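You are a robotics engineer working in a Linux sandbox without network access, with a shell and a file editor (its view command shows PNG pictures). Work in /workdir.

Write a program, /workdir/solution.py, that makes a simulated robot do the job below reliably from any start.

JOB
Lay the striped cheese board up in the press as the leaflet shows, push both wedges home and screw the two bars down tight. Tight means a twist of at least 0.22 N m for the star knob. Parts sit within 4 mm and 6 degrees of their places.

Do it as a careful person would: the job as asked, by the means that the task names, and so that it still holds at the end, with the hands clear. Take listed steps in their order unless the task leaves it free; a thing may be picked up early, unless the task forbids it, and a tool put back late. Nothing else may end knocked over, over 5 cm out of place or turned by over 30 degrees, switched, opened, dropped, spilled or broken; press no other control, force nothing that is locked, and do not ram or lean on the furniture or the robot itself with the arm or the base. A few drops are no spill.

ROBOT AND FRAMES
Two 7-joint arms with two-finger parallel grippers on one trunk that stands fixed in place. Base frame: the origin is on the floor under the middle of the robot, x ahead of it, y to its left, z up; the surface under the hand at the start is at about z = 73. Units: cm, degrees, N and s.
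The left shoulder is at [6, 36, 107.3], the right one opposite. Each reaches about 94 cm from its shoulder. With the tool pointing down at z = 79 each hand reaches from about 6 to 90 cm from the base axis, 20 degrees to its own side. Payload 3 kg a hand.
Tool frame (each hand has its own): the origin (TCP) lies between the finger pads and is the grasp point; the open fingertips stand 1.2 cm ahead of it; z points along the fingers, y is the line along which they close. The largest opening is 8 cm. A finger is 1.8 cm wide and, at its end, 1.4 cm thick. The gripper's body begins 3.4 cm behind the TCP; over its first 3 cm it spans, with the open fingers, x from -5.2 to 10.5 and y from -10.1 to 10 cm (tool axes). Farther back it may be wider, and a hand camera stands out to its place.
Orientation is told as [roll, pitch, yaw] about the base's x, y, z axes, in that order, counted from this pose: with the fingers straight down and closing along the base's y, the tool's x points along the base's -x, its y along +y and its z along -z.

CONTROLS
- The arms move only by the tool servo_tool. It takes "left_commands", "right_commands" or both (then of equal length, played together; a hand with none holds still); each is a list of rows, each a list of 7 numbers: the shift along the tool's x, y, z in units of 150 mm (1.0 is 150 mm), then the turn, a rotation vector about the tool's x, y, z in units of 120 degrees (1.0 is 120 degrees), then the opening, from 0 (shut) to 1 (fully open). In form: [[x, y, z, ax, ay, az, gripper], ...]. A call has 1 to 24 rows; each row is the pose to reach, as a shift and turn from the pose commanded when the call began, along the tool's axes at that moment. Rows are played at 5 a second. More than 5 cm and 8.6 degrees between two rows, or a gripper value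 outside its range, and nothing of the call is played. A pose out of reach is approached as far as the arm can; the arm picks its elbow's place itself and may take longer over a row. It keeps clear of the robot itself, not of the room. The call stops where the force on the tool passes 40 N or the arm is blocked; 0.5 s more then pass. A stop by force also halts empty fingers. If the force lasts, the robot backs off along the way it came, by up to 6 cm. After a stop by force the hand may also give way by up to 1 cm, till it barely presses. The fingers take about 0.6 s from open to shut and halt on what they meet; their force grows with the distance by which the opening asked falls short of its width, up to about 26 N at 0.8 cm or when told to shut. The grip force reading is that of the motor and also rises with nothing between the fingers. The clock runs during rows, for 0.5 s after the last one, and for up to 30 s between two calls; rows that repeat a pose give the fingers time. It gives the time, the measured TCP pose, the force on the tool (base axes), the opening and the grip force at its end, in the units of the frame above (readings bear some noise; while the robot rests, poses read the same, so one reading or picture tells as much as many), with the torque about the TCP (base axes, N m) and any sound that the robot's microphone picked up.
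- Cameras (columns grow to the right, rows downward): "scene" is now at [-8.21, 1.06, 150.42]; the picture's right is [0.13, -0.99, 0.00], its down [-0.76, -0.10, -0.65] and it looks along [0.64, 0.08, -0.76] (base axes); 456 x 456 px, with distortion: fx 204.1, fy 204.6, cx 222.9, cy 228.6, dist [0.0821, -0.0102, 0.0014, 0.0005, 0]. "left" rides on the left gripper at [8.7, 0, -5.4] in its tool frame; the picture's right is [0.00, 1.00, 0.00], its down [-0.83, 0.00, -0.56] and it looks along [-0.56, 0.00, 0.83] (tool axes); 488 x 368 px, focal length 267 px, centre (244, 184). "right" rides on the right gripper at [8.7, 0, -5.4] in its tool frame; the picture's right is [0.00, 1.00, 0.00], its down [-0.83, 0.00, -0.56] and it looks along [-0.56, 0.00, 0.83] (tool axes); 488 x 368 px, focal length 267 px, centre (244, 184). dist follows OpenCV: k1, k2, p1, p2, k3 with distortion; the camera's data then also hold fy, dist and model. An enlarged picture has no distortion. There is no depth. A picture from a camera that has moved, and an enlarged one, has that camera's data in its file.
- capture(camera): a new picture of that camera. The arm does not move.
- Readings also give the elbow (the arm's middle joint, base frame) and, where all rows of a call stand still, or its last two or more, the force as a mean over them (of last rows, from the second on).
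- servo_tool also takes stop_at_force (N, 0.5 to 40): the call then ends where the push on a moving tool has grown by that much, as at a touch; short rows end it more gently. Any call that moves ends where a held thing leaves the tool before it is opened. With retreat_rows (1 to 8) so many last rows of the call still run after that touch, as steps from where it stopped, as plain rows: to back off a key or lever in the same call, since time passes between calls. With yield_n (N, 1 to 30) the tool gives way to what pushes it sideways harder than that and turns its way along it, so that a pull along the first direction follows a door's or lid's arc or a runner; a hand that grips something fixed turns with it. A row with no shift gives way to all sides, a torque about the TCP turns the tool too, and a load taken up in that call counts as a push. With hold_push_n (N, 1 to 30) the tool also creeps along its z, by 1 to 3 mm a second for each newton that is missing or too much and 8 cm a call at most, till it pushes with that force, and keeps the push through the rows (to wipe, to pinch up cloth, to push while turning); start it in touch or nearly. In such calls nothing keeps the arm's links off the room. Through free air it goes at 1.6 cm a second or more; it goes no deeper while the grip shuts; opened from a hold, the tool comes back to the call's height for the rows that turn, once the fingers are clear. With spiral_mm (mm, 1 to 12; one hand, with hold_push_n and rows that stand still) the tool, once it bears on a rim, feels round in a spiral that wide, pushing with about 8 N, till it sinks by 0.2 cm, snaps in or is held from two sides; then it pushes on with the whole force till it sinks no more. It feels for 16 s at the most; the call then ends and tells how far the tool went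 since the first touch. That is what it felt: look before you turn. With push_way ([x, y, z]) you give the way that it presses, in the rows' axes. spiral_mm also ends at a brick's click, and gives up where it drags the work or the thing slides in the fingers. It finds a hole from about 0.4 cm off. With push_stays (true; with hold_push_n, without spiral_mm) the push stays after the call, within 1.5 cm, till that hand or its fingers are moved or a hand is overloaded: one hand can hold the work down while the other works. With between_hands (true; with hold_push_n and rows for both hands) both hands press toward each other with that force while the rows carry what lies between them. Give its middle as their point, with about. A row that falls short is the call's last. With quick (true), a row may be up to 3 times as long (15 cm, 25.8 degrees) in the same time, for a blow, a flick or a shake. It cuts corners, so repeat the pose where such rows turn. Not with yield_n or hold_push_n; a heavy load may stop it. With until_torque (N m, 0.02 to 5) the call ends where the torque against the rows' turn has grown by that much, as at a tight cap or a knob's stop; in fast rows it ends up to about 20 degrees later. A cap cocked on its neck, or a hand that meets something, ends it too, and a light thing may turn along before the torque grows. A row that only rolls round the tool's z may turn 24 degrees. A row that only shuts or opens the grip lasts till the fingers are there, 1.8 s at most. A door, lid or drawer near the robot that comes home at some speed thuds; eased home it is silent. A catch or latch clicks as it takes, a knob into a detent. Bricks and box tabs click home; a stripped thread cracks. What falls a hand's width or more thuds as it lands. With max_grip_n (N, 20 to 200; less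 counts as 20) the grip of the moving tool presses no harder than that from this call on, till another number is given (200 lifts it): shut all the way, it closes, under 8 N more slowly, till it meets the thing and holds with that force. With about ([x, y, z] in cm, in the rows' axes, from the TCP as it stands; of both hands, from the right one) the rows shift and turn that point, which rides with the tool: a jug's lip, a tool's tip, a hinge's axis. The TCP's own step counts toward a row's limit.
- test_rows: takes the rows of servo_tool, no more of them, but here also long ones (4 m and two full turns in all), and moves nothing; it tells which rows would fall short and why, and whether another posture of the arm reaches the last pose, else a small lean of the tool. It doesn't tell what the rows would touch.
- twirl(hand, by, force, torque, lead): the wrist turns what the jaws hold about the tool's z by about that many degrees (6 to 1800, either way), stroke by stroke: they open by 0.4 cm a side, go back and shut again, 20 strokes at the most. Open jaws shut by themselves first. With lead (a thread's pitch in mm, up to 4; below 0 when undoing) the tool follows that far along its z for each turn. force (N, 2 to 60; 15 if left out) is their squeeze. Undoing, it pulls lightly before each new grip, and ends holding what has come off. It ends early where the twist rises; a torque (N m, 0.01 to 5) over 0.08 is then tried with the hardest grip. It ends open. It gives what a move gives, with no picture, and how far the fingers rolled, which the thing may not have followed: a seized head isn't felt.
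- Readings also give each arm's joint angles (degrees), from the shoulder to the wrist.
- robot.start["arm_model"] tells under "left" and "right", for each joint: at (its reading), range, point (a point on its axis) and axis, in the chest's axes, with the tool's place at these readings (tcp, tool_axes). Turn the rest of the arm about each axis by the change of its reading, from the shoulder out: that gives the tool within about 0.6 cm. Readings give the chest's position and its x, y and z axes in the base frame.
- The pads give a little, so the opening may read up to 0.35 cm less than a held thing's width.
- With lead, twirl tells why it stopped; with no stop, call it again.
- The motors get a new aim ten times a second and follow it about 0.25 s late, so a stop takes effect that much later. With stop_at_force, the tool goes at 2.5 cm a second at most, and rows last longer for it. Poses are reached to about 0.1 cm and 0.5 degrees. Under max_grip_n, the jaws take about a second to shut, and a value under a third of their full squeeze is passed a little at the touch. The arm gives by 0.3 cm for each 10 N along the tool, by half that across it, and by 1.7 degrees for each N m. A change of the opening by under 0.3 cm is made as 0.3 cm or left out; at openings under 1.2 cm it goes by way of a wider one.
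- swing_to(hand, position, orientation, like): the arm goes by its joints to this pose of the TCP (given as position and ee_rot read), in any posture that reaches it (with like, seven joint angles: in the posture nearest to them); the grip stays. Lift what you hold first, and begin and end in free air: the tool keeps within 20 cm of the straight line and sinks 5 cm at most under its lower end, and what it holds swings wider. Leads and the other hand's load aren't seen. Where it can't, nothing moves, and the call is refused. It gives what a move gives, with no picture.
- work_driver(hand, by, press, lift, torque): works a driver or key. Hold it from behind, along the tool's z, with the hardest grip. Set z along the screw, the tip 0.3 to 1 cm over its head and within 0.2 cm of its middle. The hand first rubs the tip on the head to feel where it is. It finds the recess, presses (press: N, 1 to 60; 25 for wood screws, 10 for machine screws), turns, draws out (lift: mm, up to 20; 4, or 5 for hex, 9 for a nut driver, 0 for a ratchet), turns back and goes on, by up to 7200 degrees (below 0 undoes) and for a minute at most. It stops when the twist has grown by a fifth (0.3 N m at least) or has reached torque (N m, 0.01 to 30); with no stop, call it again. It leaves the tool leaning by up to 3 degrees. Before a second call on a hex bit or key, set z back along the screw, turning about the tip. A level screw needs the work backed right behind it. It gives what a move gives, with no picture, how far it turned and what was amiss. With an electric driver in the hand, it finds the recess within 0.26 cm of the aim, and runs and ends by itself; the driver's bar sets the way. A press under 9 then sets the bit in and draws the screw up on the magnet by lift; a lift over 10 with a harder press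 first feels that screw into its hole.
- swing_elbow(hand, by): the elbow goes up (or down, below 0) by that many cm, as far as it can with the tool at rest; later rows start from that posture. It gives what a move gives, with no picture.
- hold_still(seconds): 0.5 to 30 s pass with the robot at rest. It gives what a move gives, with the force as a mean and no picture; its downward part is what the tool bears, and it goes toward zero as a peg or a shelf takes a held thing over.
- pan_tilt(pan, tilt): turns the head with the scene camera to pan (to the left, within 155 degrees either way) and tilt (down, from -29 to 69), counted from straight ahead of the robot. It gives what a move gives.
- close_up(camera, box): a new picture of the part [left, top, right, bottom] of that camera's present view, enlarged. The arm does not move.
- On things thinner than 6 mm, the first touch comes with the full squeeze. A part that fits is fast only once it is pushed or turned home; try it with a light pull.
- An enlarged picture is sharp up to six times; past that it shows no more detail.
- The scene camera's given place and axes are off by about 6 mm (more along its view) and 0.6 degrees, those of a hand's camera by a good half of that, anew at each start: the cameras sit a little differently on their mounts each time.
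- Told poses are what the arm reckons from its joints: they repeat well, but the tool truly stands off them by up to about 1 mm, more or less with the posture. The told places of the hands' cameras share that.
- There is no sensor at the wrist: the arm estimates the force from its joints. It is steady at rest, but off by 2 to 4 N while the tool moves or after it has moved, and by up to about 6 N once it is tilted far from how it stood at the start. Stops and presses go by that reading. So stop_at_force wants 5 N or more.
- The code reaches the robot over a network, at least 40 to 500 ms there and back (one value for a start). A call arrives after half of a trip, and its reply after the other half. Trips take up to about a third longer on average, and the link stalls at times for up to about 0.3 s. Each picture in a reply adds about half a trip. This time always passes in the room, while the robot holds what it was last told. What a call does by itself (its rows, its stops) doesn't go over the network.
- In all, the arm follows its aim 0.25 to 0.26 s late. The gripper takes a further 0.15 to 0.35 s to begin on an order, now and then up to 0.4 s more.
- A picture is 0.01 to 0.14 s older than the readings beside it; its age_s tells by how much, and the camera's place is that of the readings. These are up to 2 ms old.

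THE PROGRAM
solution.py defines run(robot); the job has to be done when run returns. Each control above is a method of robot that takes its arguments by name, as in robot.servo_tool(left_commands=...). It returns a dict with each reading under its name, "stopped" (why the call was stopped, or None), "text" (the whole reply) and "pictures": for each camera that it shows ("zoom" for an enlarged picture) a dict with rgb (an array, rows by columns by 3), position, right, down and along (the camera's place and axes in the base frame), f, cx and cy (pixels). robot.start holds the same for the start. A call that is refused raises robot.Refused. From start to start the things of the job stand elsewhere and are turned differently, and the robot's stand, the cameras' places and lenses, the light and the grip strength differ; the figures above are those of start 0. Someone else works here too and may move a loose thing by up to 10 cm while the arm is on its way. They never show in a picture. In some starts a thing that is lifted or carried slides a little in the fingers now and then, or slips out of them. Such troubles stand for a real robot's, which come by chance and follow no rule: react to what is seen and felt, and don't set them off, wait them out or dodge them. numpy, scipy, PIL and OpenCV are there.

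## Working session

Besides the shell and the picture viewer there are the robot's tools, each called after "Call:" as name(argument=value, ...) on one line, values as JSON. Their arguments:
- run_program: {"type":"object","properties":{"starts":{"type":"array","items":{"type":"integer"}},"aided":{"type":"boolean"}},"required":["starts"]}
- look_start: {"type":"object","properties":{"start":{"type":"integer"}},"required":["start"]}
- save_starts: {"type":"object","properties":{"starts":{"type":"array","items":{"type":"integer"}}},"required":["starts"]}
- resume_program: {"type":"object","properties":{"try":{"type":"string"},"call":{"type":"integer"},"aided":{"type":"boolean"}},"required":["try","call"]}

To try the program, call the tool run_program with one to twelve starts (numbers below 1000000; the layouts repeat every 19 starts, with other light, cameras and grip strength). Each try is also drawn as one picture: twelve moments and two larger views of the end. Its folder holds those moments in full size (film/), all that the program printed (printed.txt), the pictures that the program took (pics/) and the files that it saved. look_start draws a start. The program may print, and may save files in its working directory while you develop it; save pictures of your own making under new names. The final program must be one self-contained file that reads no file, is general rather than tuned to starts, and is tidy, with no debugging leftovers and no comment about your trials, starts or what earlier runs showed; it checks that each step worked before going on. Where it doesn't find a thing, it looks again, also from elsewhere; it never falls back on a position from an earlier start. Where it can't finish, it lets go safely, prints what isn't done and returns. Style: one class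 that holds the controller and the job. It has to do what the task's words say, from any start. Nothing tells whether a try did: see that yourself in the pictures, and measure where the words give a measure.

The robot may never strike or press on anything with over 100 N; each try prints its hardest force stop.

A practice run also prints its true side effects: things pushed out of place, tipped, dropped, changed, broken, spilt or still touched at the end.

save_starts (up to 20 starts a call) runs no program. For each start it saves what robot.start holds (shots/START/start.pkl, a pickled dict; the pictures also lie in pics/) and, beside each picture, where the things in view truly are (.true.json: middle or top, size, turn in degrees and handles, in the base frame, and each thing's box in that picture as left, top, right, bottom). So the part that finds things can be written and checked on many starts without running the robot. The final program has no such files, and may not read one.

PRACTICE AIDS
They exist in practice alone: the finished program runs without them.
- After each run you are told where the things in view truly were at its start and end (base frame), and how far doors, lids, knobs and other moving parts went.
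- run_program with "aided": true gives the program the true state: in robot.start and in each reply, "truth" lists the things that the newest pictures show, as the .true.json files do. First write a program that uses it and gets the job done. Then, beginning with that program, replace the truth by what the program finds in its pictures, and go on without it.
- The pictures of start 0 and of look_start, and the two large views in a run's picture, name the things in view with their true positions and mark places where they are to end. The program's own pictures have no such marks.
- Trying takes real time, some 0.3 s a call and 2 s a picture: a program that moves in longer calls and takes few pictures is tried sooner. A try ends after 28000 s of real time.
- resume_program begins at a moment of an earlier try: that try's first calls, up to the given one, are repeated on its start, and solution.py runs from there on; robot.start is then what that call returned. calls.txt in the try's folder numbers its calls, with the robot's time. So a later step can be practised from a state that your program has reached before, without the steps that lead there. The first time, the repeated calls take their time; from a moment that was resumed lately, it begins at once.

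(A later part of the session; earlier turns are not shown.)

```bash
cd /workdir && cat src/05_const.py src/20_shapes.py src/50_survey.py
```

```text
UP = np.array([0.0, 0.0, 1.0])
SIDE = {"left": 1, "right": -1}

# The robot.
FINGERS_DOWN = np.diag([-1.0, 1.0, -1.0])
CAMERA_MOUNT = np.array([[0, -0.8263, -0.5632, 8.7], [1, 0, 0, 0],
                         [0, -0.5632, 0.8263, -5.4], [0, 0, 0, 1]])
FINGERTIP = 1.22
WIDEST = 8.0
PAD_GIVE = 0.07
FOLDED, WRIST_REACH = 23.5, 71.6
MID_ROLL = -45
PARKED_JOINTS = [-22, -35, 0, 149, 0, 66, -22]

# The press, about the middle of its floor.
FENCE = 11.2
PRESS_FOOT = 2.72
STUD_TOP = 5.2
STUDS = [(8.22, 12.27), (8.22, -12.27), (-8.22, 12.27), (-8.22, -12.27)]
LEAD = 1.25
RUN_DOWN = 1480
TWIST = 0.3
TIGHT = 0.25

# How firmly a fit is held at its first pose, along and about the base axes.
FREE = (0, 0, 0, 0, 0, 0)
LEVEL = (0, 0, 0, 1e6, 1e6, 0)
SLIDING = (0, 0, 1e7, 1e6, 1e6, 0)
RESTING = (600, 600, 1e7, 1e6, 1e6, 20)
IN_FINGERS = (300, 3e3, 1e3, 1e3, 3, 100)
DAMPING = np.array([20, 20, 20, 0.05, 0.05, 0.05])
BENCH = 73.0
OVERHEAD = BENCH + 31

# The leaflet's order of the strips, from the plain rail to the pockets.
PATTERN = ["brown", "cream", "red", "cream", "orange", "brown",
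           "orange", "cream", "red", "cream", "brown"]
COUNTS = Counter(PATTERN, wedge=2, bar=2, knob=4)
BEAMS = ("brown", "orange", "cream", "red", "bar")

# Upper faces in balanced light: log of the lightness L + 16, and a and b as shares of it.
TINTS = {"brown": (3.9, 0.15, 0.19), "orange": (4.27, 0.27, 0.49), "cream": (4.62, 0.0, 0.14),
         "red": (4.08, 0.59, 0.41), "bar": (4.47, 0.07, 0.27), "wedge": (4.19, 0.14, 0.39),
         "knob": (3.6, 0.02, -0.01)}
RAIL_COLOUR = np.array([207.0, 180.0, 142.0])
LEAST_SCORE = 0.36
SURE_SCORE = 0.58
CLEAR_SCORE = 0.7
MOUNT_STIFFNESS = (500, 500, 200, 500, 500, 500)

def press_shape():
    """The press about the middle of its floor: strips lie along x, the pockets are at -y."""
    shapes = [prism([(-13.66, 0), (-10.76, 0), (-11.03, 1.95), (-13.66, 1.95)],
                    -12.45, 12.45, (1, 2, 0)),
              block((-12.45, FENCE, 0), (12.45, 13.64, 1.88)),
              block((11.14, -10.76, 0), (12.45, FENCE, 1.02)),
              block((-12.45, -10.76, 0), (-11.14, FENCE, 0.53))]
    shapes += [block((x - 0.22, -11.05, 0), (x + 0.22, -10, 1.85)) for x in (-5.4, -1.2, 1.2, 5.4)]
    shapes += [prism(circle(0.37, 12) + stud, 1.9, STUD_TOP - 0.1, spacing=0.4) for stud in STUDS]
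    press = joined(shapes + [block((-12.45, -13.64, -2.2), (12.45, 13.64, 0))])
    floor = [(x, y, 0) for x in range(-10, 11) for y in range(-10, 11)]
    press.skin = np.vstack([press.edges[:, 0], press.points, floor])
    x, y, z = np.abs(press.edges[:, 0].T)
    press.edges = press.edges[(z > 0.05) | ((x < 12) & (y < 13))]
    return press


def part_shape(body, half, look_alikes, twins, stances, ups, offset, depth):
    """A loose part.

    In its look-alike poses it is hard to tell from itself, in its twin poses it serves as well.
    A stance is a frame in which it can be taken from above, across y. It lies still with any of
    its ups pointing up. The offset and depth tell how far from its middle and how far below its
    top the fingertips should take it.
    """
    edges = body.edges[:, 0]
    skin = thinned(np.vstack([body.points, edges, edges * (1, 0, 1), edges * (1, 1, 0)]), 0.5)
    return Record(**vars(body), skin=skin, hull=planes_of(corners(-np.array(half), half)),
                  half=np.array(half), look_alikes=look_alikes, twins=twins, stances=stances,
                  ups=np.array(ups), offset=offset, depth=depth, ends=(), fine=body, tips=body)


def bore(radius, x, z):
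    """Edge samples round the mouth of a hole in the upper or lower face of a part."""
    edges = prism(circle(radius, 10)[::-1] + (x, 0), -abs(z), abs(z)).edges
    return edges[np.isclose(edges[:, 0, 2], z)]


def beam_shape(size, offset, holes=()):
    """A strip or bar lies along x; the edges at its two ends tell it from other long things.

    In the fingers only a short piece of it is in view, so its edges also come finely sampled.
    """
    half = np.array(size) / 2
    beam, fine = block(-half, half, 1.3), block(-half, half, 0.45)
    mouths = [bore(0.47, x, z) for x in holes for z in (-half[2], half[2])]
    beam.edges, fine.edges = (np.vstack([body.edges] + mouths) for body in (beam, fine))
    crosswise = beam.edges[np.abs(beam.edges[:, 1, 0]) < 0.3]
    stances = [frame for frame in QUARTER_TURNS if frame[0, 0]]
    twins = [frame for frame in stances if frame[1, 1] or half[1] == half[2]]
    ups = [frame[:3, 2] for frame in stances]
    shape = part_shape(beam, half, [pose(), spin((90, 0, 0))], twins, stances, ups, offset, 1.7)
    shape.ends = [Record(solids=beam.solids, edges=crosswise[crosswise[:, 0, 0] * way > 0])
                  for way in (-1, 1)]
    shape.fine, shape.tips = fine, Record(solids=beam.solids, edges=crosswise)
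    return shape


def wedge_shape():
    """The wedge stands on its thin, chamfered end; its sloped face looks along +x."""
    layers = ((-1.55, 1.55, 1.8, 2.3), (-1.55, 0.9, 1.8, -2.0), (-1.35, 0.66, 1.6, -2.3))
    wedge = polyhedron(np.array([(x, y, z) for back, front, half, z in layers
                                 for x in (back, front) for y in (-half, half)]), 0.55)
    core = pose((-0.17, 0, 0), turn((0, 4.1, 0)))
    look_alikes = [core @ frame @ inverse(core) for frame in QUARTER_TURNS if frame[2, 2]]
    ups = [-face[:3] for face in wedge.solids[0] if np.abs(face[:3]).max() > 0.95]
    return part_shape(wedge, (1.55, 1.8, 2.3), look_alikes, [pose()], QUARTER_TURNS, ups, 0, 1.9)


def knob_shape():
    """The knob stands on its hub, with a lobe along x."""
    star = circle(1, 36) * (1.8 + 0.185 * np.cos(np.arange(36) * np.pi / 3))[:, None]
    head = prism(star, 0.08, 0.98, spacing=2)
    head.solids = prism(circle(1.6, 12), 0.08, 0.98).solids
    head.edges = head.edges[np.abs(head.edges[:, 1, 2]) < 0.01]
    knob = joined([head, prism(circle(0.9, 12), -1.15, 0.08)])
    knob.edges = np.vstack([knob.edges, bore(0.39, 0, -1.15)])
    twins = [spin(UP * yaw) for yaw in range(0, 360, 60)]
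    stances = [spin(UP * yaw) @ spin((0, pitch, 0)) for pitch in range(0, 360, 90)
               for yaw in range(0, 360, 30 if pitch % 180 else 60)]
    look_alikes = [pose(), pose(1.06 * UP, turn((180, 0, 0)))]
    ups = [UP, -UP] + [turn(UP * yaw) @ turn((roll, 0, 0)) @ UP
                       for roll in (51, 72, 93) for yaw in range(0, 360, 30)]
    return part_shape(knob, (1.9, 1.78, 1.15), look_alikes, twins, stances, ups, 0, 1.5)


def hand_pieces(opening):
    """Corners, in the tool's frame, of the convex pieces of a hand: four of fingers, then more."""
    def slabs(*layers):
        return np.vstack([corners((-x, low, z), (x, high, z)) for x, low, high, z in layers])

    pad = opening / 2
    finger = [slabs((0.9, pad, pad + 1.4, FINGERTIP), (0.9, pad, pad + 1.4, -0.6)),
              slabs((1, pad + 0.6, pad + 1.4, -0.6), (1.1, pad + 0.6, pad + 2.55, -2.6),
                    (1.1, pad + 0.6, pad + 2.55, -3.4))]
    return finger + [piece * (1, -1, 1) for piece in finger] + [
        slabs((1.6, -9.2, 9.2, -3.4), (2.2, -10.2, 10.2, -4.6), (3, -10.4, 10.4, -10.5)),
        corners((-5.4, -2, -8.5), (-2, 2, -4.3)),
        np.array([(x, y, z) for y in (-2.2, 2.2) for x, z in (
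            (3, -9), (7.4, -6), (9.7, -4.7), (11.4, -7.2), (11.4, -9), (3, -13))]),
        prism(circle(4.9, 8), -17, -10.5).points, prism(circle(8, 8), -31, -17).points]


@functools.lru_cache(None)
def hand_shape(opening):
    pieces = hand_pieces(opening)
    return Record(solids=[(piece, planes_of(piece)) for piece in pieces],
                  fingers=np.vstack(pieces[:4]), body=np.vstack(pieces[4:7]))


QUARTER_TURNS = [pose(axes=axes) for axes in Rotation.create_group("O").as_matrix().round()]
PRESS = press_shape()
WIDE, NARROW = beam_shape((22, 2.2, 2.2), 4.5), beam_shape((22, 1.4, 2.2), 4.5)
BAR = beam_shape((27.2, 2.6, 2.4), 6.2, holes=(-12.27, 12.27))
WEDGE, KNOB = wedge_shape(), knob_shape()
SHAPES = {"brown": WIDE, "orange": WIDE, "cream": NARROW, "red": NARROW,
          "bar": BAR, "wedge": WEDGE, "knob": KNOB}

    # ---------------------------------------------------------------- finding the parts

    def solids(self, parts=()):
        """The convex pieces of the press and of some parts, which may hide other things."""
        things = [(PRESS, self.press)] + [(part.shape, part.at) for part in parts]
        return [moved_planes(at, planes) for shape, at in things
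                for planes in shape.solids[:4] + shape.solids[12:]]

    def blockers(self, views, points, parts):
        """Those solids that stand between any of the views and the points."""
        return [planes for planes in self.solids(parts)
                if any(hidden_by(planes, view.camera[:3, 3], points).any() for view in views)]

    def best_views(self, views, points, count):
        """The views that show the points best."""
        merits = [self.in_sight(view, points).mean()
                  / np.linalg.norm(view.camera[:3, 3] - points.mean(0)) for view in views]
        return [views[k] for k in np.argsort(merits)[::-1][:count] if merits[k] > 0]

    @staticmethod
    def outside(part, points):
        """How far points lie outside the box of a part."""
        return (np.abs(carry(inverse(part.at), points)) - part.shape.half).max(-1)

    def unexplained(self, points, parts, margin):
        """Which of the points belong neither to the press nor to one of the parts."""
        local = carry(inverse(self.press), points)
        gaps = [(local @ planes[:, :3].T + planes[:, 3]).max(1) for planes in PRESS.solids]
        return np.min(gaps + [self.outside(part, points) for part in parts], 0) > margin

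    def colour_likeness(self, views, kind, points, blockers=()):
        """How well, 0 to 1, each point has the colour of that kind of part; NaN if unseen."""
        total, count = 0, 0
        for view in views:
            lab = sample(view.lab, project(view, points))
            lightness = lab[:, :1] + 16
            tint = np.hstack([np.log(lightness), lab[:, 1:] / lightness]) - TINTS[kind]
            spread = 0.15 if kind == "knob" else 0.09 + 0.16 * np.linalg.norm(TINTS[kind][1:])
            seen = self.in_sight(view, points, blockers)
            total += seen / (1 + np.sum((tint / (0.5, spread, spread)) ** 2, 1) ** 2)
            count += seen
        return total / np.where(count, count, np.nan)

    @staticmethod
    def upper_face(shape, at, rows, columns, share=0.6):
        """A grid of points on the middle of the face that looks up, or a ring round its bore."""
        if shape is KNOB and at[2, 2] < -0.7:
            return carry(at, np.insert(circle(0.65, rows * columns), 2, -shape.half[2], 1))
        axis = np.abs(at[2, :3]).argmax()
        grid = list(itertools.product(np.linspace(-share, share, rows),
                                      np.linspace(-0.5, 0.5, columns)))
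        if shape is KNOB and axis < 2:
            return carry(at, np.insert(grid, 2, 0.5, 1) * shape.half)
        return carry(at, np.insert(grid, axis, np.sign(at[2, axis]), 1) * shape.half)

    def colour_fit(self, views, kind, at, blockers=()):
        """How well, 0 to 1, the face that looks up has the colour of that kind of part."""
        spots = self.upper_face(SHAPES[kind], at, 9, 3, 0.8 if kind in BEAMS else 0.5)
        likeness = self.colour_likeness(views, kind, spots + 0.05 * UP, blockers)
        return np.nansum(likeness) / (np.isfinite(likeness).sum() + 0.1)

    def plainness(self, views, shape, at):
        """Near 1 if the face that looks up is plain, near 0 if it is as busy as a drawing."""
        spots = self.upper_face(shape, at, 7, 6)
        faces = [sample(view.lab, project(view, spots)).reshape(7, 6, 3) for view in views]
        steps = [np.linalg.norm(np.diff(faces, axis=axis), axis=3).mean() for axis in (1, 2)]
        return 1 / (1 + (np.mean(steps) / 9) ** 6)

    def flatness(self, views, at):
        """How well, up to 1, two views of a place agree if it is a picture on a slanting sheet."""
        grid, best = self.level_grid((-2.5, -3.5), (3.5, 3.5), 0.15, 0), 0
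        for tilt, yaw, depth in itertools.product((53, 60, 67), (-7, 0, 7), np.arange(-2, 3, 0.1)):
            sheet = carry(pose(at[:3, 3], turn(UP * yaw) @ turn((0, -tilt, 0))), grid + depth * UP)
            pixels = [project(view, sheet) for view in views]
            seen = np.all([sample(view.free, spot) for view, spot in zip(views, pixels)], 0)
            patches = [sample(view.lab, spot) for view, spot in zip(views, pixels)]
            a, b = (unit((cv2.blur(patch, (2, 2)) - cv2.blur(patch, (8, 8)))[seen].ravel())
                    for patch in patches)
            best = max(best, a @ b)
        return best

    def judged(self, views, kind, at, blockers=()):
        """A part's record, with a score from its edges, its ends, its colour and its place."""
        shape = SHAPES[kind]
        score = self.support(views, shape, at, blockers)
        if shape.ends:
            seen = [self.support(views, end, at, blockers) for end in shape.ends
                    if sum(len(self.visible_edges(v, end, at, blockers)) for v in views) > 6]
            score = 0.6 * score + 0.4 * min(seen, default=0.3)
        else:
            score *= self.plainness(views, shape, at)
        score *= (0.4 + 0.6 * self.colour_fit(views, kind, at, blockers)) * self.footing(shape, at)
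        return Record(kind=kind, shape=shape, at=at, score=score, misses=0, doubts=0)

    def over_press(self, at, margin=0):
        return np.abs(carry(inverse(self.press), at[:3, 3])[:2]).max() < 14 + margin

    def footing(self, shape, at):
        """1 if a part could lie so; 0 if it would float, sink into the bench or be a decoy."""
        foot = carry(at, shape.points)[:, 2].min()
        ceiling = STUD_TOP + 1 if self.over_press(at, shape.half[0] / 2) else 0.5
        x, y, z = (np.vstack([self.leaflets] + self.decoys) - at[:3, 3]).T
        if foot > self.press[2, 3] + ceiling or np.any((x * x + y * y < 0.3) & (z > -0.9)):
            return 0
        around = self.ground[self.ground_tree.query(at[:2, 3], 60)[1]]
        ringed = not shape.ends and np.linalg.norm((around.mean(0) - at[:3, 3])[:2]) < 2
        ground = np.percentile(around[:, 2], 12) if ringed else BENCH
        return np.interp(foot - ground, (-1.8, -0.4), (0, 1))

    def polished(self, views, finds, blockers, keep, reach=0.5):
        """The best of some rough finds, drawn onto the edges; a new tilt has to be worth it."""
        fits = []
        for part in sorted(finds, key=lambda part: -part.score)[:keep]:
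            for stiffness in (FREE,) if part.shape.ends else (FREE, LEVEL):
                at = self.fit(views, part.shape, part.at, reach, stiffness, blockers)
                fits.append((self.judged(views, part.kind, at, blockers), stiffness is LEVEL))
        return max(fits, key=lambda fit: fit[0].score + 0.04 * fit[1], default=(None,))[0]

    def turned_right(self, views, part, blockers):
        """Decides between the ways in which a part would look almost the same."""
        if part.score < (0.7 if part.shape.ends else 0.4) * LEAST_SCORE:
            return part
        finds = [self.judged(views, part.kind, part.at @ twin, blockers)
                 for twin in part.shape.look_alikes]
        return self.polished(views, finds, blockers, len(finds), 0.4)

    @staticmethod
    def lines_in(view):
        """Straight edges of a view, in space, that are long enough to belong to a strip or bar."""
        for channel in (2.5 * view.lab[..., 0], 3 * view.lab[..., 1] + 2 * view.lab[..., 2] + 20):
            found = cv2.createLineSegmentDetector().detect(np.uint8(np.clip(channel, 0, 255)))[0]
            for ends in [] if found is None else found.reshape(-1, 2, 2):
                if np.linalg.norm(ends[1] - ends[0]) < 25:
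                    continue
                pixels = np.linspace(*ends, 20)
                points = on_level(view, pixels, sample(view.heights, pixels / 2)[:, None])
                points = points[np.isfinite(points[:, 2])]
                if len(points) >= 8:
                    a, b = (np.median(half, 0) for half in np.array_split(points, 2))
                    if 2.5 < np.linalg.norm(b - a) < 15 and abs(unit(b - a)[2]) < 0.4:
                        yield np.array([1.5 * a - 0.5 * b, 1.5 * b - 0.5 * a])

    def beam_along(self, ends, views, kinds, known):
        """The strip or bar that best explains a line in space as one of its upper edges."""
        along = unit(ends[1] - ends[0])
        across = unit(np.cross(UP, along))
        frame = pose(ends.mean(0), np.column_stack([along, across, np.cross(along, across)]))
        spine = carry(frame, [(x, 0, 0) for x in range(-12, 13, 4)])
        views = self.best_views(views, spine, 7)[::2]
        blockers = self.blockers(views, spine - 2 * UP, known)
        finds = []
        for side, kind in itertools.product((-1, 1), kinds if views else ()):
            shape = SHAPES[kind]
            guesses = [frame @ spin((roll, 0, 0)) @ pose(
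                np.abs(turn((quarter, 0, 0)) @ shape.half) * (0, side, -1), turn((quarter, 0, 0)))
                for roll in (0, -25, 25) for quarter in ((0,) if shape is WIDE else (0, 90))]
            if self.colour_fit(views, kind, guesses[0], blockers) > 0.2:
                slide = max(shape.half[0] - np.linalg.norm(ends[1] - ends[0]) / 2, 0) + 1.5
                finds += [self.judged(views, kind, at, blockers) for at in self.hunt(
                    views, shape, guesses, (slide, 0.25, 0.25), 0.25, 2, blockers, frame)]
        best = self.polished(views, [p for p in finds if p.score > 0.15], blockers, 3)
        return best and self.turned_right(views, best, blockers)

    def find_beams(self, views, kinds, known):
        """All strips and bars of those kinds that the views show, besides the known parts."""
        found, tried = [], np.zeros((0, 2, 3))
        lines = [ends for view in views[::2] for ends in self.lines_in(view)
                 if BENCH + 1 < ends[:, 2].mean() < self.press[2, 3] + 8]
        for ends in sorted(lines, key=lambda ends: -np.linalg.norm(ends[1] - ends[0])):
            sure = known + [part for part in found if part.score > 0.6]
            points = np.linspace(*ends, 5)[1:-1]
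            if (not self.unexplained(points, sure, 0.5).any()
                    or np.sum(off_lines(points, tried).max(0) < 0.4) >= 2):
                continue
            tried = np.vstack([tried, ends[None]])
            part = self.beam_along(ends, views, kinds, sure)
            if part and part.score > LEAST_SCORE:
                found.append(part)
        return self.without_doubles(found, known)

    @staticmethod
    def ways_to_lie(kind):
        """Orientations to try for a wedge or knob: on its foot, on another side, and leaning."""
        if kind == "wedge":
            leaning = [(roll, pitch) for roll in (0, 30, 60) for pitch in range(0, 180, 30)
                       if roll or pitch % 90]
            toppled = [(90, 0), (-90, 0), (0, -90), (0, 98), (180, 0)]
            return [[turn(UP * yaw) @ turn((roll, 0, 0)) @ turn((0, pitch, 0))
                     for roll, pitch in tilts for yaw in range(0, 360, 15)]
                    for tilts in ([(0, 0)], toppled, leaning)]
        tiers = (([0], range(0, 60, 10), [0]), ([180], range(0, 60, 10), [0]),
                 ([51, 90], range(0, 360, 8), [0]), ([28, 150], range(0, 360, 20), [0, 15, 30, 45]))
        return [[turn(UP * yaw) @ turn((roll, 0, 0)) @ turn(UP * lobe)
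                 for roll, yaw, lobe in itertools.product(*tier)] for tier in tiers]

    def patches(self, views, kind, points):
        """Middles of the patches among some points that have the colour of a kind of part."""
        points = thinned(points[np.argsort(-points[:, 2])], (1, 1, 1000))
        weights, middles = np.nan_to_num(self.colour_likeness(views, kind, points)) ** 2, []
        heaps = cKDTree(points).query_ball_point(points, 2.2)
        for heap in sorted(heaps, key=lambda heap: -weights[heap].sum()):
            if weights[heap].sum() < 1:
                break
            middle = np.average(points[heap], 0, weights[heap])
            if all(np.linalg.norm(middle - other) > 2.8 for other in middles):
                middles.append(middle)
        return middles[:40]

    def small_near(self, views, kind, middle, known, tiers=None):
        """The wedge or knob that fits best about a place, its likelier ways to lie tried first."""
        shape, best = SHAPES[kind], None
        middle = np.r_[middle[:2], max(middle[2], self.ground_at(middle[None])[0][0] + 1.2)]
        blockers = self.blockers(views, middle + shape.points, known)
        for ways in self.ways_to_lie(kind)[:tiers]:
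            guesses = [pose(middle, axes) for axes in ways]
            for span, step, keep in (((2, 2, 0.8), 0.4, 12), ((0.9, 0.9, 0.45), 0.15, 5)):
                guesses = self.hunt(views, shape, guesses, span, step, keep, blockers)
            finds = [self.judged(views, kind, at, blockers) for at in guesses]
            part = self.turned_right(views, self.polished(views, finds, blockers, 2), blockers)
            if not best or part.score > best.score + 0.04:
                best = part
            if best.score > CLEAR_SCORE:
                break
        return best

    def find_small(self, views, kind, surfaces, known):
        """Wedges or knobs where the relief stands out, has their colour and is within reach."""
        def about(middle, tiers=None):
            near = self.best_views(views, middle + SHAPES[kind].points, 7)[::2]
            return self.small_near(near, kind, middle, known, tiers)

        reach = np.min([np.linalg.norm((surfaces - shoulder)[:, :2], axis=1)
                        for shoulder in self.shoulder.values()], 0)
        ground = np.minimum(self.ground_at(surfaces)[0], BENCH + 1)
        points = surfaces[(surfaces[:, 2] > ground + 0.7) & (surfaces[:, 2] < self.press[2, 3] + 9)
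                          & (reach < 94) & self.unexplained(surfaces, known, 0.8)]
        middles = [top - UP * 0.6 * SHAPES[kind].half[2]
                   for top in (self.patches(views, kind, points) if len(points) else ())]
        standing = [about(middle, 1) for middle in middles]
        found = self.without_doubles([part for part in standing if part.score > 0.64], known)
        order = [k for k in np.argsort([-part.score for part in standing])
                 if self.unexplained(middles[k][None], found, 1.5)[0]]
        for k in order[:10]:
            if sum(part.score > 0.64 for part in found) < self.missing()[kind]:
                found = self.without_doubles(found + [about(middles[k])], known)
        return [part for part in found if part.score > LEAST_SCORE]

    def without_doubles(self, found, known):
        """The finds, best first, less those that claim the space of the press or a better one."""
        kept = []
        for part in sorted(found, key=lambda part: -part.score):
            core = list(itertools.product(np.linspace(-0.6, 0.6, 9), *[(-0.6, 0.6)] * 2))
            if self.unexplained(carry(part.at, core * part.shape.half), known + kept, 0).all():
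                kept.append(part)
        return kept
```

```bash
cd /workdir && cat src/40_see.py src/55_stock.py; cat off.py
```

```text
    # ---------------------------------------------------------------- seeing

    def picture(self, hand, around=None):
        """A view from a hand's camera, enlarged about the given points if there are any."""
        if around is None:
            return self.view_of(self.robot.capture(camera=hand)["pictures"][hand], hand)
        whole = self.whole_picture[hand]
        size = np.array(whole["rgb"].shape[1::-1])
        lens = Record(focal=whole["f"], centre=np.array([whole["cx"], whole["cy"]]))
        pixels = np.clip(project(lens, around, self.tool(hand) @ CAMERA_MOUNT), 0, size)
        half = size / 2 * np.clip((np.ptp(pixels, axis=0) / size).max(), 0.45, 1)
        middle = np.clip((pixels.min(0) + pixels.max(0)) / 2, half, size - half)
        box = np.r_[middle - half, middle + half].round().astype(int).tolist()
        return self.view_of(self.robot.close_up(camera=hand, box=box)["pictures"]["zoom"], hand)

    def view_of(self, picture, hand=None):
        """A picture in Lab colours with its camera and a mask of what the fingers leave free."""
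        told = pose(picture["position"],
                    np.transpose([picture["right"], picture["down"], picture["along"]]))
        error = self.mount_error.get(hand, pose())
        rgb = np.asarray(picture["rgb"], np.float32) / 255
        balanced = np.clip(rgb * np.float32(self.balance.get(hand, 1)), 0, 1)
        view = Record(picture=picture, told=told, camera=told @ error, focal=picture["f"],
                      centre=np.array([picture["cx"], picture["cy"]]) - 0.5,
                      lab=cv2.GaussianBlur(cv2.cvtColor(balanced, cv2.COLOR_RGB2Lab), (0, 0), 0.7),
                      free=np.zeros(rgb.shape[:2], np.uint8), grain=None)
        view.free[3:-3, 3:-3] = 1
        for side in (-1, 1) if hand else ():
            pad = self.width(hand) / 2
            finger = np.vstack([corners((-1.1, pad - 0.1, -1), (1.05, pad + 1.5, 1.3)),
                                corners((-1.3, pad, -4), (1.3, pad + 2.9, -3))]) * (1, side, 1)
            mask_out(view, project(view, finger, CAMERA_MOUNT @ error))
        return view

    @staticmethod
    def in_sight(view, points, blockers=()):
        eye = view.camera[:3, 3]
        seen = sample(view.free, project(view, points)) > 0
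        seen &= (points - eye) @ view.camera[:3, 2] > 2
        for planes in blockers:
            seen &= ~hidden_by(planes, eye, points)
        return seen

    def visible_edges(self, view, shape, at, blockers=()):
        """The shape's outline and sharp edges that the view should show."""
        eye = carry(inverse(at), view.camera[:3, 3])
        points, _, one, other = shape.edges.transpose(1, 0, 2)
        facing = [np.sum(normals * (eye - points), 1) > 0 for normals in (one, other)]
        shown = (facing[0] != facing[1]) | (facing[0] & (np.sum(one * other, 1) < 0.6))
        for planes in shape.solids:
            shown &= ~hidden_by(planes, eye, points)
        return shape.edges[shown & self.in_sight(view, carry(at, points), blockers)]

    @staticmethod
    def match_edges(view, edges, at, reach, stride=1):
        """Looks up to reach pixels across each edge sample for a step in colour, a stride wide."""
        start, middle, end = (project(view, carry(at, edges[:, 0] + k * edges[:, 1]))
                              for k in (-1, 0, 1))
        across = unit(end - start)[:, ::-1] * (1, -1)
        offsets = np.arange(-round(2 * reach) - 2 - stride, round(2 * reach) + 3 + stride) / 2
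        grid = (middle[:, None, None] + across[:, None, None] * offsets[:, None, None]
                + (end - start)[:, None, None] * np.linspace(-0.35, 0.35, 4)[:, None])
        profile = sample(view.lab, grid).sum(2) / 4
        steps = np.linalg.norm(profile[:, 2 * stride:] - profile[:, :-2 * stride], axis=2)
        before, peak, after = steps[:, :-2], steps[:, 1:-1], steps[:, 2:]
        offsets = offsets[stride + 1:-stride - 1]
        strength = (peak >= after) * (peak > before) * peak ** 2 / (peak ** 2 + 4.0 * stride)
        best = np.arange(len(edges)), np.argmax(strength * np.exp(-1.2 * (offsets / reach) ** 2), 1)
        bend = np.minimum(before[best] - 2 * peak[best] + after[best], -1e-6)
        offset = offsets[best[1]] + np.clip(0.25 * (before[best] - after[best]) / bend, -0.3, 0.3)
        return Record(across=across, offset=offset, strength=strength[best])

    @staticmethod
    def edge_slopes(view, points, across, frame):
        """Pixels by which points move across their edges per cm and degree of a frame's motion."""
        local = carry(inverse(view.camera), points)
        slope = np.column_stack([across, -np.sum(across * local[:, :2], 1) / local[:, 2]])
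        slope = (slope * view.focal / local[:, 2:]) @ view.camera[:3, :3].T @ frame[:3, :3]
        return np.hstack([slope, np.radians(np.cross(carry(inverse(frame), points), slope))])

    def fit(self, views, shape, at, reach=0.6, stiffness=FREE, blockers=(), rounds=7):
        """Draws a shape onto the edges in the views from up to reach cm away.

        The stiffness holds it back, along and about the base axes, at the pose it came with.
        """
        travel, stiffness, sights = np.zeros(6), np.array(stiffness, float), []
        for count in range(rounds):
            if count % 3 == 0:
                sights = [(view, self.visible_edges(view, shape, at, blockers)) for view in views]
            normal, pull = np.diag(stiffness + DAMPING), -stiffness * travel
            for view, edges in sights:
                if len(edges) < 4:
                    continue
                scale = pixels_per_cm(view, at)
                least = max(2, 0.11 * scale)
                pixels = least * max(reach * scale / least, 1) ** max(1 - count / (rounds - 1.5), 0)
                found = self.match_edges(view, edges, at, pixels)
                weight = found.strength / (1 + (2.5 * found.offset / pixels) ** 2)
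                slopes = self.edge_slopes(view, carry(at, edges[:, 0]), found.across,
                                          pose(at[:3, 3]))
                normal += slopes.T @ (slopes * weight[:, None])
                pull += slopes.T @ (weight * found.offset)
            step = np.linalg.solve(normal, pull)
            travel += step
            at = pose(at[:3, 3] + step[:3], turn(step[3:]) @ at[:3, :3])
        return at

    def support(self, views, shape, at, blockers=()):
        """The share, 0 to 1, of the shape's visible edges that the views do show."""
        shares = [np.zeros(4)]
        for view in views:
            edges = self.visible_edges(view, shape, at, blockers)
            if len(edges):
                slack = max(1.3, 0.11 * pixels_per_cm(view, at))
                found = self.match_edges(view, edges, at, 2 * slack, int(1.45 * slack))
                shares.append(found.strength * np.exp(-(found.offset / slack) ** 2))
        return np.concatenate(shares).mean()

    @staticmethod
    def grain(view, blur):
        """Edges that stand out in a view, as the cosine and sine of twice their angle."""
        if view.grain is None:
            right, down = (cv2.Sobel(view.lab, -1, *way, scale=0.125) for way in ((1, 0), (0, 1)))
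            doubled = np.dstack([np.sum(right ** 2 - down ** 2, 2), np.sum(2 * right * down, 2)])
            strongest = cv2.dilate(np.linalg.norm(doubled, axis=2), np.ones((5, 5)))
            view.grain = np.int8(127 * doubled * (view.free / (strongest + 2.0 ** 2))[..., None])
        grain = view.grain * np.float32(np.hypot(blur, 0.8) / 0.8 / 127)
        wide = 2 * round(5 * blur) + 1
        return cv2.GaussianBlur(grain, (0, 0), blur) - cv2.blur(grain, (wide, wide))

    def hunt(self, views, shape, guesses, span, step, keep, blockers=(), frame=None):
        """Shifts each guessed pose over a grid; gives the few poses that meet most edges."""
        shifts = np.array(list(itertools.product(
            *(np.arange(-round(s / step), round(s / step) + 1) * step for s in span))))
        if frame is not None:
            shifts = shifts @ frame[:3, :3].T
        grains = [self.grain(view, max(0.7 * step * pixels_per_cm(view, guesses[0]), 0.8))
                  for view in views]
        found = []
        for guess in guesses:
            total, count = np.zeros(len(shifts)), 20
            for view, grain in zip(views, grains):
                edges = self.visible_edges(view, shape, guess, blockers)[::2]
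                if len(edges) == 0:
                    continue
                points = carry(guess, edges[:, 0])
                u, v = unit(project(view, carry(guess, edges[:, 0] + edges[:, 1]))
                            - project(view, points)).T
                local = (np.float32(carry(inverse(view.camera), points))[:, None]
                         + np.float32(shifts @ view.camera[:3, :3]))
                pixels = local[..., :2] * (view.focal / local[..., 2:]) + np.float32(view.centre)
                total += np.einsum("esk,ke->s", sample(grain, pixels),
                                   np.float32([v * v - u * u, -2 * u * v]))
                count += len(edges)
            found.append((total.max() / count, pose(shifts[total.argmax()]) @ guess))
        return [at for _, at in sorted(found, key=lambda pair: -pair[0])[:keep]]

    # ---------------------------------------------------------------- keeping track of the bench

    def get_to_know_bench(self):
        """Calibrates both cameras and finds the parts, the bare ground and what is in the way."""
        self.mount_error, self.balance = {}, {}
        for hand in SIDE:
            self.rest(hand, self.parking(hand))
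        self.press, views, heights = self.spot_press(), [], []
        for hand in SIDE:
            ring, others = self.circle_press(hand), self.overfly(hand, *self.half_bench(hand))
            self.calibrate(hand, ring, others)
            views += [self.view_of(view.picture, hand) for view in others]
            heights.append(self.press[2, 3])
            del ring, others
            self.rest(hand, self.parking(hand))
        self.press[2, 3] = np.mean(heights)
        edges, surfaces = self.relief(views)
        self.map_ground(surfaces)
        self.map_leaflets(edges)
        doubts = self.take_stock(views, surfaces)
        self.map_ground(surfaces)
        self.map_clutter(edges, surfaces)
        self.settle_doubts(doubts)

    def known(self, but=None):
        return [part for part in self.loose + self.seated if part is not but]

    def lying(self, kind):
        return [part for part in self.loose if part.kind == kind]

    def missing(self):
        return COUNTS - Counter(part.kind for part in self.known())

    def forget(self, part):
        self.loose = [other for other in self.loose if other is not part]

    def take_stock(self, views, surfaces):
        """Adds sure finds of missing parts to the loose ones; gives those that are less sure."""
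        def sure(part):
            return part.score > SURE_SCORE and (part.shape.ends or part.at[2, 2] > 0.97)

        def accept(finds):
            for part in filter(sure, finds):
                if self.missing()[part.kind]:
                    self.loose.append(part)
                    self.log("found", part.kind, part.at[:3, 3], round(bearing(part.at[:3, 0])), round(angle_between(part.at[:3, 2], UP)), part.score)  # DEV
            return [part for part in finds if not sure(part)]

        kinds = [kind for kind in BEAMS if self.missing()[kind]]
        doubts = accept(self.find_beams(views, kinds, self.known())) if kinds else []
        for kind in ("knob", "wedge"):
            if self.missing()[kind]:
                doubts += accept(self.find_small(views, kind, surfaces, self.known()))
        return doubts

    def settle_doubts(self, doubts):
        """Looks closely at the likeliest of some finds, as long as such parts are missing."""
        doubts = [part for part in doubts if self.missing()[part.kind]]
        for part in self.without_doubles(doubts, self.known())[:5 + sum(self.missing().values())]:
            if (self.missing()[part.kind] and self.inspect(part) > 0.42
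                    and self.without_doubles([part], self.known())):
                self.loose.append(part)
        self.clutter = self.clutter[self.unexplained(self.clutter, self.loose, 1.1)]

    def map_ground(self, surfaces):
        mat = self.press[2, 3] - PRESS_FOOT
        bare = (np.abs(surfaces[:, 2] - (BENCH + mat) / 2) < 1.4) & self.unexplained(
            surfaces, self.loose, 1.5)
        feet = []
        for part in self.loose:
            skin = carry(part.at, part.shape.skin)
            feet.append(skin[skin[:, 2] < min(skin[:, 2].min() + 0.4, mat + 0.5)])
        self.ground = np.vstack([surfaces[bare]] + feet)
        self.ground_tree = cKDTree(self.ground[:, :2])
        self.far_edge = np.percentile(self.ground[:, 0], 99) - 2

    def map_leaflets(self, edges):
        """Notes where the slanting leaflets stand, since their drawings look like the parts.

        A sheet that is seen far to one side is taken to go on out of sight.
        """
        tall = edges[edges[:, 2] > self.press[2, 3] + 3]
        spots = np.insert(tall[:, 1:], 2, 1, 1)
        trios = self.chance.integers(len(tall), size=(400, 3))
        planes = (np.linalg.pinv(spots[trios]) @ tall[trios, :1])[..., 0]
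        slanting = (np.abs(planes[:, 0]) < 0.6) & (np.abs(planes[:, 1] - 0.6) < 0.35)
        near = (np.abs(spots @ planes.T - tall[:, :1]) < 1) & slanting
        on = near[:, near.sum(0).argmax()]
        plane, columns = np.linalg.pinv(spots[on]) @ tall[on, 0], []
        seen = tall[np.abs(spots @ plane - tall[:, 0]) < 1.6, 1]
        for side in (-1, 1):
            covered = False
            for y in side * np.arange(0.35, 90, 0.7):
                covered = covered and abs(y) > 42 or all(
                    np.sum(np.abs(seen - y - aside) < 4.5) > 5 for aside in (-4.5, 4.5))
                columns += [y] if covered else []
        self.leaflets = np.reshape([(plane @ (y, z, 1), y, z) for y in columns
                                    for z in np.arange(BENCH, tall[on, 2].max())], (-1, 3))

    def map_clutter(self, edges, surfaces):
        """Keeps what else stands on the bench, with the unseen room behind and over tall things."""
        mat = self.press[2, 3] - PRESS_FOOT
        edges = edges[(edges[:, 2] > mat + 0.8) & self.unexplained(edges, self.loose, 1.1)]
        plain = surfaces[(surfaces[:, 2] > mat + 3) & self.unexplained(surfaces, self.loose, 3.5)]
        if len(edges):
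            plain = plain[cKDTree(edges).query(plain)[0] > 2.5]
        points = np.vstack([edges, plain])
        points = points[cKDTree(points).query_ball_point(points, 1.6, return_length=True) > 5]
        tall = thinned(points[points[:, 2] > mat + 4.5], 1.5)
        behind = np.vstack([tall + (step, 0, 0) for step in np.arange(1.5, 16, 1.5)])
        points = np.vstack([points, behind[~self.ground_at(behind)[1]]])
        points[:, 2] += np.clip(1.2 * (points[:, 2] - mat - 7), 0, 4)
        points = np.vstack([points, self.leaflets, self.beside_bench(tall)])
        self.clutter = thinned(points[np.argsort(-points[:, 2])], (0.7, 0.7, 1000))

    def beside_bench(self, tall):
        """The top of a box round what stands past the bench's end, where only patches are seen."""
        end = np.percentile(self.ground[self.ground[:, 0] < self.press[0, 3], 1], 99.5)
        points = tall[(tall[:, 0] > self.press[0, 3]) & (tall[:, 1] > end + 1.5)]
        if len(points) < 5:
            return points
        return self.level_grid(points.min(0), points.max(0) + (10, 0, 0), 1.2,
                               np.percentile(points[:, 2], 80)).reshape(-1, 3)

    def ground_at(self, points):
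        """The height of the bare bench or mat under each point, and whether it was seen there."""
        distances, nearest = self.ground_tree.query(points[:, :2], 7)
        return np.median(self.ground[nearest, 2], 1), distances[:, 2] < 2.5

    def search_again(self, kind, at):
        """Searches round a pose, then all the bench from ever new places, for a kind of part."""
        first, (x, y) = self.nearest_hand(at), at[:2, 3]
        rounds = [(first, (min(x, 80) - np.array([2, 11]), np.clip(y, -42, 42) + np.r_[-10:11:7]))]
        rounds += [(hand, self.half_bench(hand, shift + self.chance.uniform(0, 2)))
                   for shift in (1, 4, -3) for hand in (first, OTHER[first])]
        for count, (hand, places) in enumerate(rounds):
            self.log("searching", kind, hand)  # DEV
            self.jaws(hand, WIDEST)
            self.travel(hand, self.parking(hand))
            self.straighten(hand)
            views = self.overfly(hand, *places)
            self.loose = [part for part in self.loose if self.still_there(views, part)]
            doubts = self.take_stock(views, self.relief(views)[1])
            self.settle_doubts(doubts)
            if not self.missing()[kind] or count > 1 and self.lying(kind):
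                return

    def still_there(self, views, part):
        """Whether a known part is where it was, as far as the views can tell."""
        points = carry(part.at, part.shape.points)
        views = self.best_views(views, points, 7)[::2]
        views = [view for view in views if self.in_sight(view, points).mean() > 0.7]
        if len(views) < 2 or np.linalg.norm(views[0].camera[:2, 3] - part.at[:2, 3]) > 28:
            return True
        found = self.polished(views, [part], self.blockers(views, points, self.known(part)), 1)
        return found.score > 0.45
import glob,pickle,json,sys,time,os
os.environ['OPENBLAS_NUM_THREADS']='1'
_s=''.join(open(f).read() for f in sorted(glob.glob('/workdir/src/[0-8]*.py'))); open('/workdir/lib.py','w').write(_s)
exec(compile(_s,'/workdir/lib.py','exec'))
np.set_printoptions(precision=2,suppress=True,linewidth=200)
class Fake:
    def __init__(s,n): s.start=pickle.load(open(f'/workdir/shots/{n%19}/start.pkl','rb'))
    def capture(s,camera): return s.start
def unslim(j,h,d):
    T=d['told']; v=j.view_of(dict(rgb=d['rgb'],position=T[:3,3],right=T[:3,0],down=T[:3,1],along=T[:3,2],f=d['focal'],cx=d['centre'][0]+.5,cy=d['centre'][1]+.5),h); return v
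def load(run):
    n=int(run.split('start')[1]); d=pickle.load(open(run+'/survey.pkl','rb')); j=CheeseBoardJob(Fake(n)); j.log=lambda *a:None
    j.press,j.balance,j.mount_error=d['press'],d['balance'],d['mount']; rebalance(j)
    return j,[unslim(j,h,v) for h,v in d['V']],truth(n)
def truth(n):
    seen={}
    for c in ['scene','left','right']:
        for t in json.load(open(f'/workdir/shots/{n%19}/pics/000_{c}.true.json'))['things']:
            w=t['name'].split(); t['kind']=w[0] if 'strip' in w else w[-1]; seen[tuple(t['centre'])]=t
    return list(seen.values())
def draw(j,v,parts,sc=1):
    im=cv2.resize(np.ascontiguousarray(v.picture['rgb'][...,::-1]),None,fx=sc,fy=sc,interpolation=cv2.INTER_CUBIC)
    for p in parts:
        e=j.visible_edges(v,p.shape,p.at)
        for u in project(v,carry(p.at,e[:,0])): cv2.circle(im,tuple((((u+.5)*sc-.5)*8).astype(int)),7,(255,255,0),-1,cv2.LINE_AA,3)
    return im
def sheet(ims,cols):
    ims=ims+[ims[0]*0]*(-len(ims)%cols); cv2.imwrite('/workdir/m.png',np.vstack([np.hstack(ims[i:i+cols]) for i in range(0,len(ims),cols)]))
def tint(j,V,p):
    j.colour_fit(j.best_views(V,carry(p.at,p.shape.points),5),p.kind,p.at); return j.last_tint
def compare(j,V,F,T,kinds):
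    T=[t for t in T if t['kind'] in kinds]; used=set(); good=[]
    for p in F:
        c=[(np.linalg.norm(p.at[:3,3]-t['centre']),i) for i,t in enumerate(T) if t['kind']==p.kind]; e,i=min(c)
        if e<.4: used.add(i); good.append(p)
        else: print('  EXTRA',p.kind,p.at[:3,3],p.at[:3,0],'%.2f e=%.2f'%(p.score,e))
        if e<.4 and p.shape is not WIDE and abs(angle_between(p.at[:3,2]*(np.sign(p.at[2,2]) if p.kind in BEAMS else 1),UP)-T[i]['tilt'])>6: print('  TILT',p.kind,p.at[:3,3],p.at[:3,2],T[i]['tilt'])
    for i,t in enumerate(T):
        if i not in used: print('  MISSED',t['kind'],t['centre'],t['tilt'])
    print('  ',' '.join('%s %.2f'%(k,min(p.score for p in good if p.kind==k)) for k in kinds if any(p.kind==k for p in good)))
def topview(P,k=3,sc=2):
    Q=P[(P[:,0]>20.5)&(P[:,0]<110)&(abs(P[:,1])<74)]; Q=Q[np.argsort(Q[:,2])]
    H=np.zeros((90*k,150*k),np.uint8); H[((110-Q[:,0])*k).astype(int),((75-Q[:,1])*k).astype(int)]=np.clip(np.sqrt(np.maximum(Q[:,2]-72.5,.1)/25)*255,1,255)
    im=cv2.applyColorMap(H,cv2.COLORMAP_TURBO); im[H==0]=0; return cv2.resize(im,None,fx=sc,fy=sc,interpolation=0)
def load2(run):
    j,V,T=load(run); E,S,H=pickle.load(open(run+'/relief.pkl','rb'))
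    for v,h in zip(V,H): v.heights=h
    return j,V,T,E,S
def pic(f):
    d=json.load(open(f[:-3]+'json')); d['rgb']=cv2.imread(f)[...,::-1]; return d
def rawviews(run):
    n=int(run.split('start')[1]); j=CheeseBoardJob(Fake(n)); j.log=lambda *a:print(*[np.round(w,2) if isinstance(w,(float,np.floating,np.ndarray)) else w for w in a])
    fs=sorted(glob.glob(run+'/pics/*.png')); fs=fs[[i for i,f in enumerate(fs) if 'zoom' in f][0]+1:]; k=21 if int(run.split('/')[1][:3])>=14 else 9
    return j,{h:[j.view_of(pic(f),h) for f in fs if h in f][:8+k] for h in SIDE}
def load3(run):
    n=int(run.split('start')[1]); j=CheeseBoardJob(Fake(n)); j.log=print
    if os.path.exists(run+'/state0.pkl'):
        d,loose,_=pickle.load(open(run+'/state0.pkl','rb')); d['loose']=loose
    else: d=pickle.load(open(run+'/stock.pkl','rb'))
    vars(j).update(d); j.ground_tree=cKDTree(j.ground[:,:2])
    j.loose=[Record(kind=k,shape=SHAPES[k],at=levelled(at,16/SHAPES[k].half[0]),score=s,misses=0,doubts=0) for k,at,s in d['loose']]
    return j
def why(j,p,step,n=5):
    ob=j.obstacles(p.at[:3,3],34,p); R=[]
    for g in j.grasps(p,step.depth):
        for h in SIDE:
            tool=p.at@g.tool
            if j.comfortable(h,tool):
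                o=j.span(p.shape,inverse(g.tool))+.5; rs=[room_below(moved_planes(tool,pl),ob.points,.4*(ob.berths+.5*(k>=4))) for k,(_,pl) in enumerate(hand_shape(round(o,1)).solids)]
                k=np.argmin(rs); pl=moved_planes(tool,hand_shape(round(o,1)).solids[k][1])
                R.append((j.headroom(tool,o,ob,.4),h,g,k,pl,np.array(rs)))
    print(len(R),'comfortable')
    for r,h,g,k,pl,rs in sorted(R,key=lambda r:-r[0])[:n]:
        i=np.argmin([room_below(pl,ob.points[i:i+1],.4*(ob.berths[i:i+1]+.5*(k>=4))) for i in range(len(ob.points))])
        print('  %.1f'%r,h,'%.0f'%j.heading(h,p.at@g.tool)[0],j.heading(h,p.at@g.tool)[1].round(),k,ob.points[i],rs.round(1))
def picfiles(run):
    return sorted((f for f in glob.glob(run+'/pics/*.png') if not os.path.basename(f).startswith('000')),key=lambda f:int(os.path.basename(f).split('_')[0]))
def timed(run,t0,t1):
    ts=[float(l.split()[1]) for l in open(run+'/calls.txt') if l.split()[-1] in('capture','close_up')]; fs=picfiles(run); assert len(ts)==len(fs),(len(ts),len(fs))
    return [f for t,f in zip(ts,fs) if t0<=t<=t1]
def state(run,k):
    n=int(run.split('start')[1]); j=CheeseBoardJob(Fake(n)); j.log=lambda *a:None
    d,lo,se=pickle.load(open(run+'/state%d.pkl'%k,'rb')); vars(j).update(d); j.ground_tree=cKDTree(j.ground[:,:2])
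    if 'leaflets' not in d: j.leaflets,j.decoys=j.decoys,[]
    j.loose,j.seated=([Record(kind=k,shape=SHAPES[k],at=at,score=s,misses=0,doubts=0) for k,at,s in P] for P in (lo,se)); return j
def views_at(j,run,t0,t1,hand,width=8.0):
    j.reading=dict(j.reading); j.reading[hand+'_gripper_width']=width
    return [j.view_of(pic(f),hand) for f in timed(run,t0,t1)]
def parts_of(j,V,p,bl=()):
    s=j.support(V,p.shape,p.at,bl); e=[round(j.support(V,x,p.at,bl),2) for x in p.shape.ends]; c=j.colour_fit(V,p.kind,p.at,bl)
    print(p.kind,p.at[:3,3],p.at[:3,2],'score %.2f sup %.2f'%(p.score,s),e,'col %.2f'%c,'plain %.2f'%j.plainness(V,p.shape,p.at))
def part(kind,at): return Record(kind=kind,shape=SHAPES[kind],at=at,score=.5,misses=0,doubts=0)
def rebalance(j):
    for h in j.balance: j.balance[h]=j.balance[h]*np.array([1.036,1.004,.96])
    return j
def survey(run,recal=False):
    """job and the 42 survey views of a full run"""
    j=state(run,0); fs=picfiles(run); fs=fs[[i for i,f in enumerate(fs) if 'zoom' in f][0]+1:]; V=[]
    for h in SIDE:
        P=[pic(f) for f in fs if h in os.path.basename(f)][:29]
        if recal:
            j.mount_error.pop(h); j.balance.pop(h); W=[j.view_of(p,h) for p in P]; j.calibrate(h,W[:8],W[8:])
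        V+=[j.view_of(p,h) for p in P[8:]]
    return j,V
def recal(run,py):
    """job calibrated from the pictures of a final-build run; cached"""
    n=int(run.split('start')[1]); j=CheeseBoardJob(Fake(n)); j.log=lambda *a:print(*[np.round(w,2) if isinstance(w,(float,np.floating,np.ndarray)) else w for w in a]); j.truth_error=lambda p:''
    if os.path.exists(run+'/cal.pkl'):
        j.press,j.mount_error,j.balance=pickle.load(open(run+'/cal.pkl','rb')); return j
    fs=picfiles(run); fs=fs[[i for i,f in enumerate(fs) if 'zoom' in f][0]+1:]; j.press=pose((66.3,py,77))
    for h in SIDE:
        W=[j.view_of(pic(f),h) for f in [f for f in fs if h in os.path.basename(f)][:29]]; j.calibrate(h,W[:8],W[8:])
    pickle.dump((j.press,j.mount_error,j.balance),open(run+'/cal.pkl','wb')); return j
def load_view(j,f,hand,width):
    j.reading=dict(j.reading); j.reading[hand+'_gripper_width']=width
    v=j.view_of(pic(f),hand); v.camera=CAMERA_MOUNT@j.mount_error[hand]; return v
```

```bash
cd /workdir && cat pk.py; python3 pk.py 032_start107 385 451
```

```text
from off import *
a=sys.argv[1:]; fs=[f for i in range(0,len(a),3) for f in timed('runs/'+a[i],float(a[i+1]),float(a[i+2]))]; print([os.path.basename(f) for f in fs])
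sheet([cv2.resize(cv2.imread(f),(440,332),interpolation=cv2.INTER_AREA) for f in fs],min(4,len(fs)))
['297_zoom.png', '299_zoom.png', '301_left.png', '303_zoom.png', '306_zoom.png', '309_left.png', '316_left.png', '320_left.png', '325_left.png', '337_zoom.png', '339_zoom.png']
```

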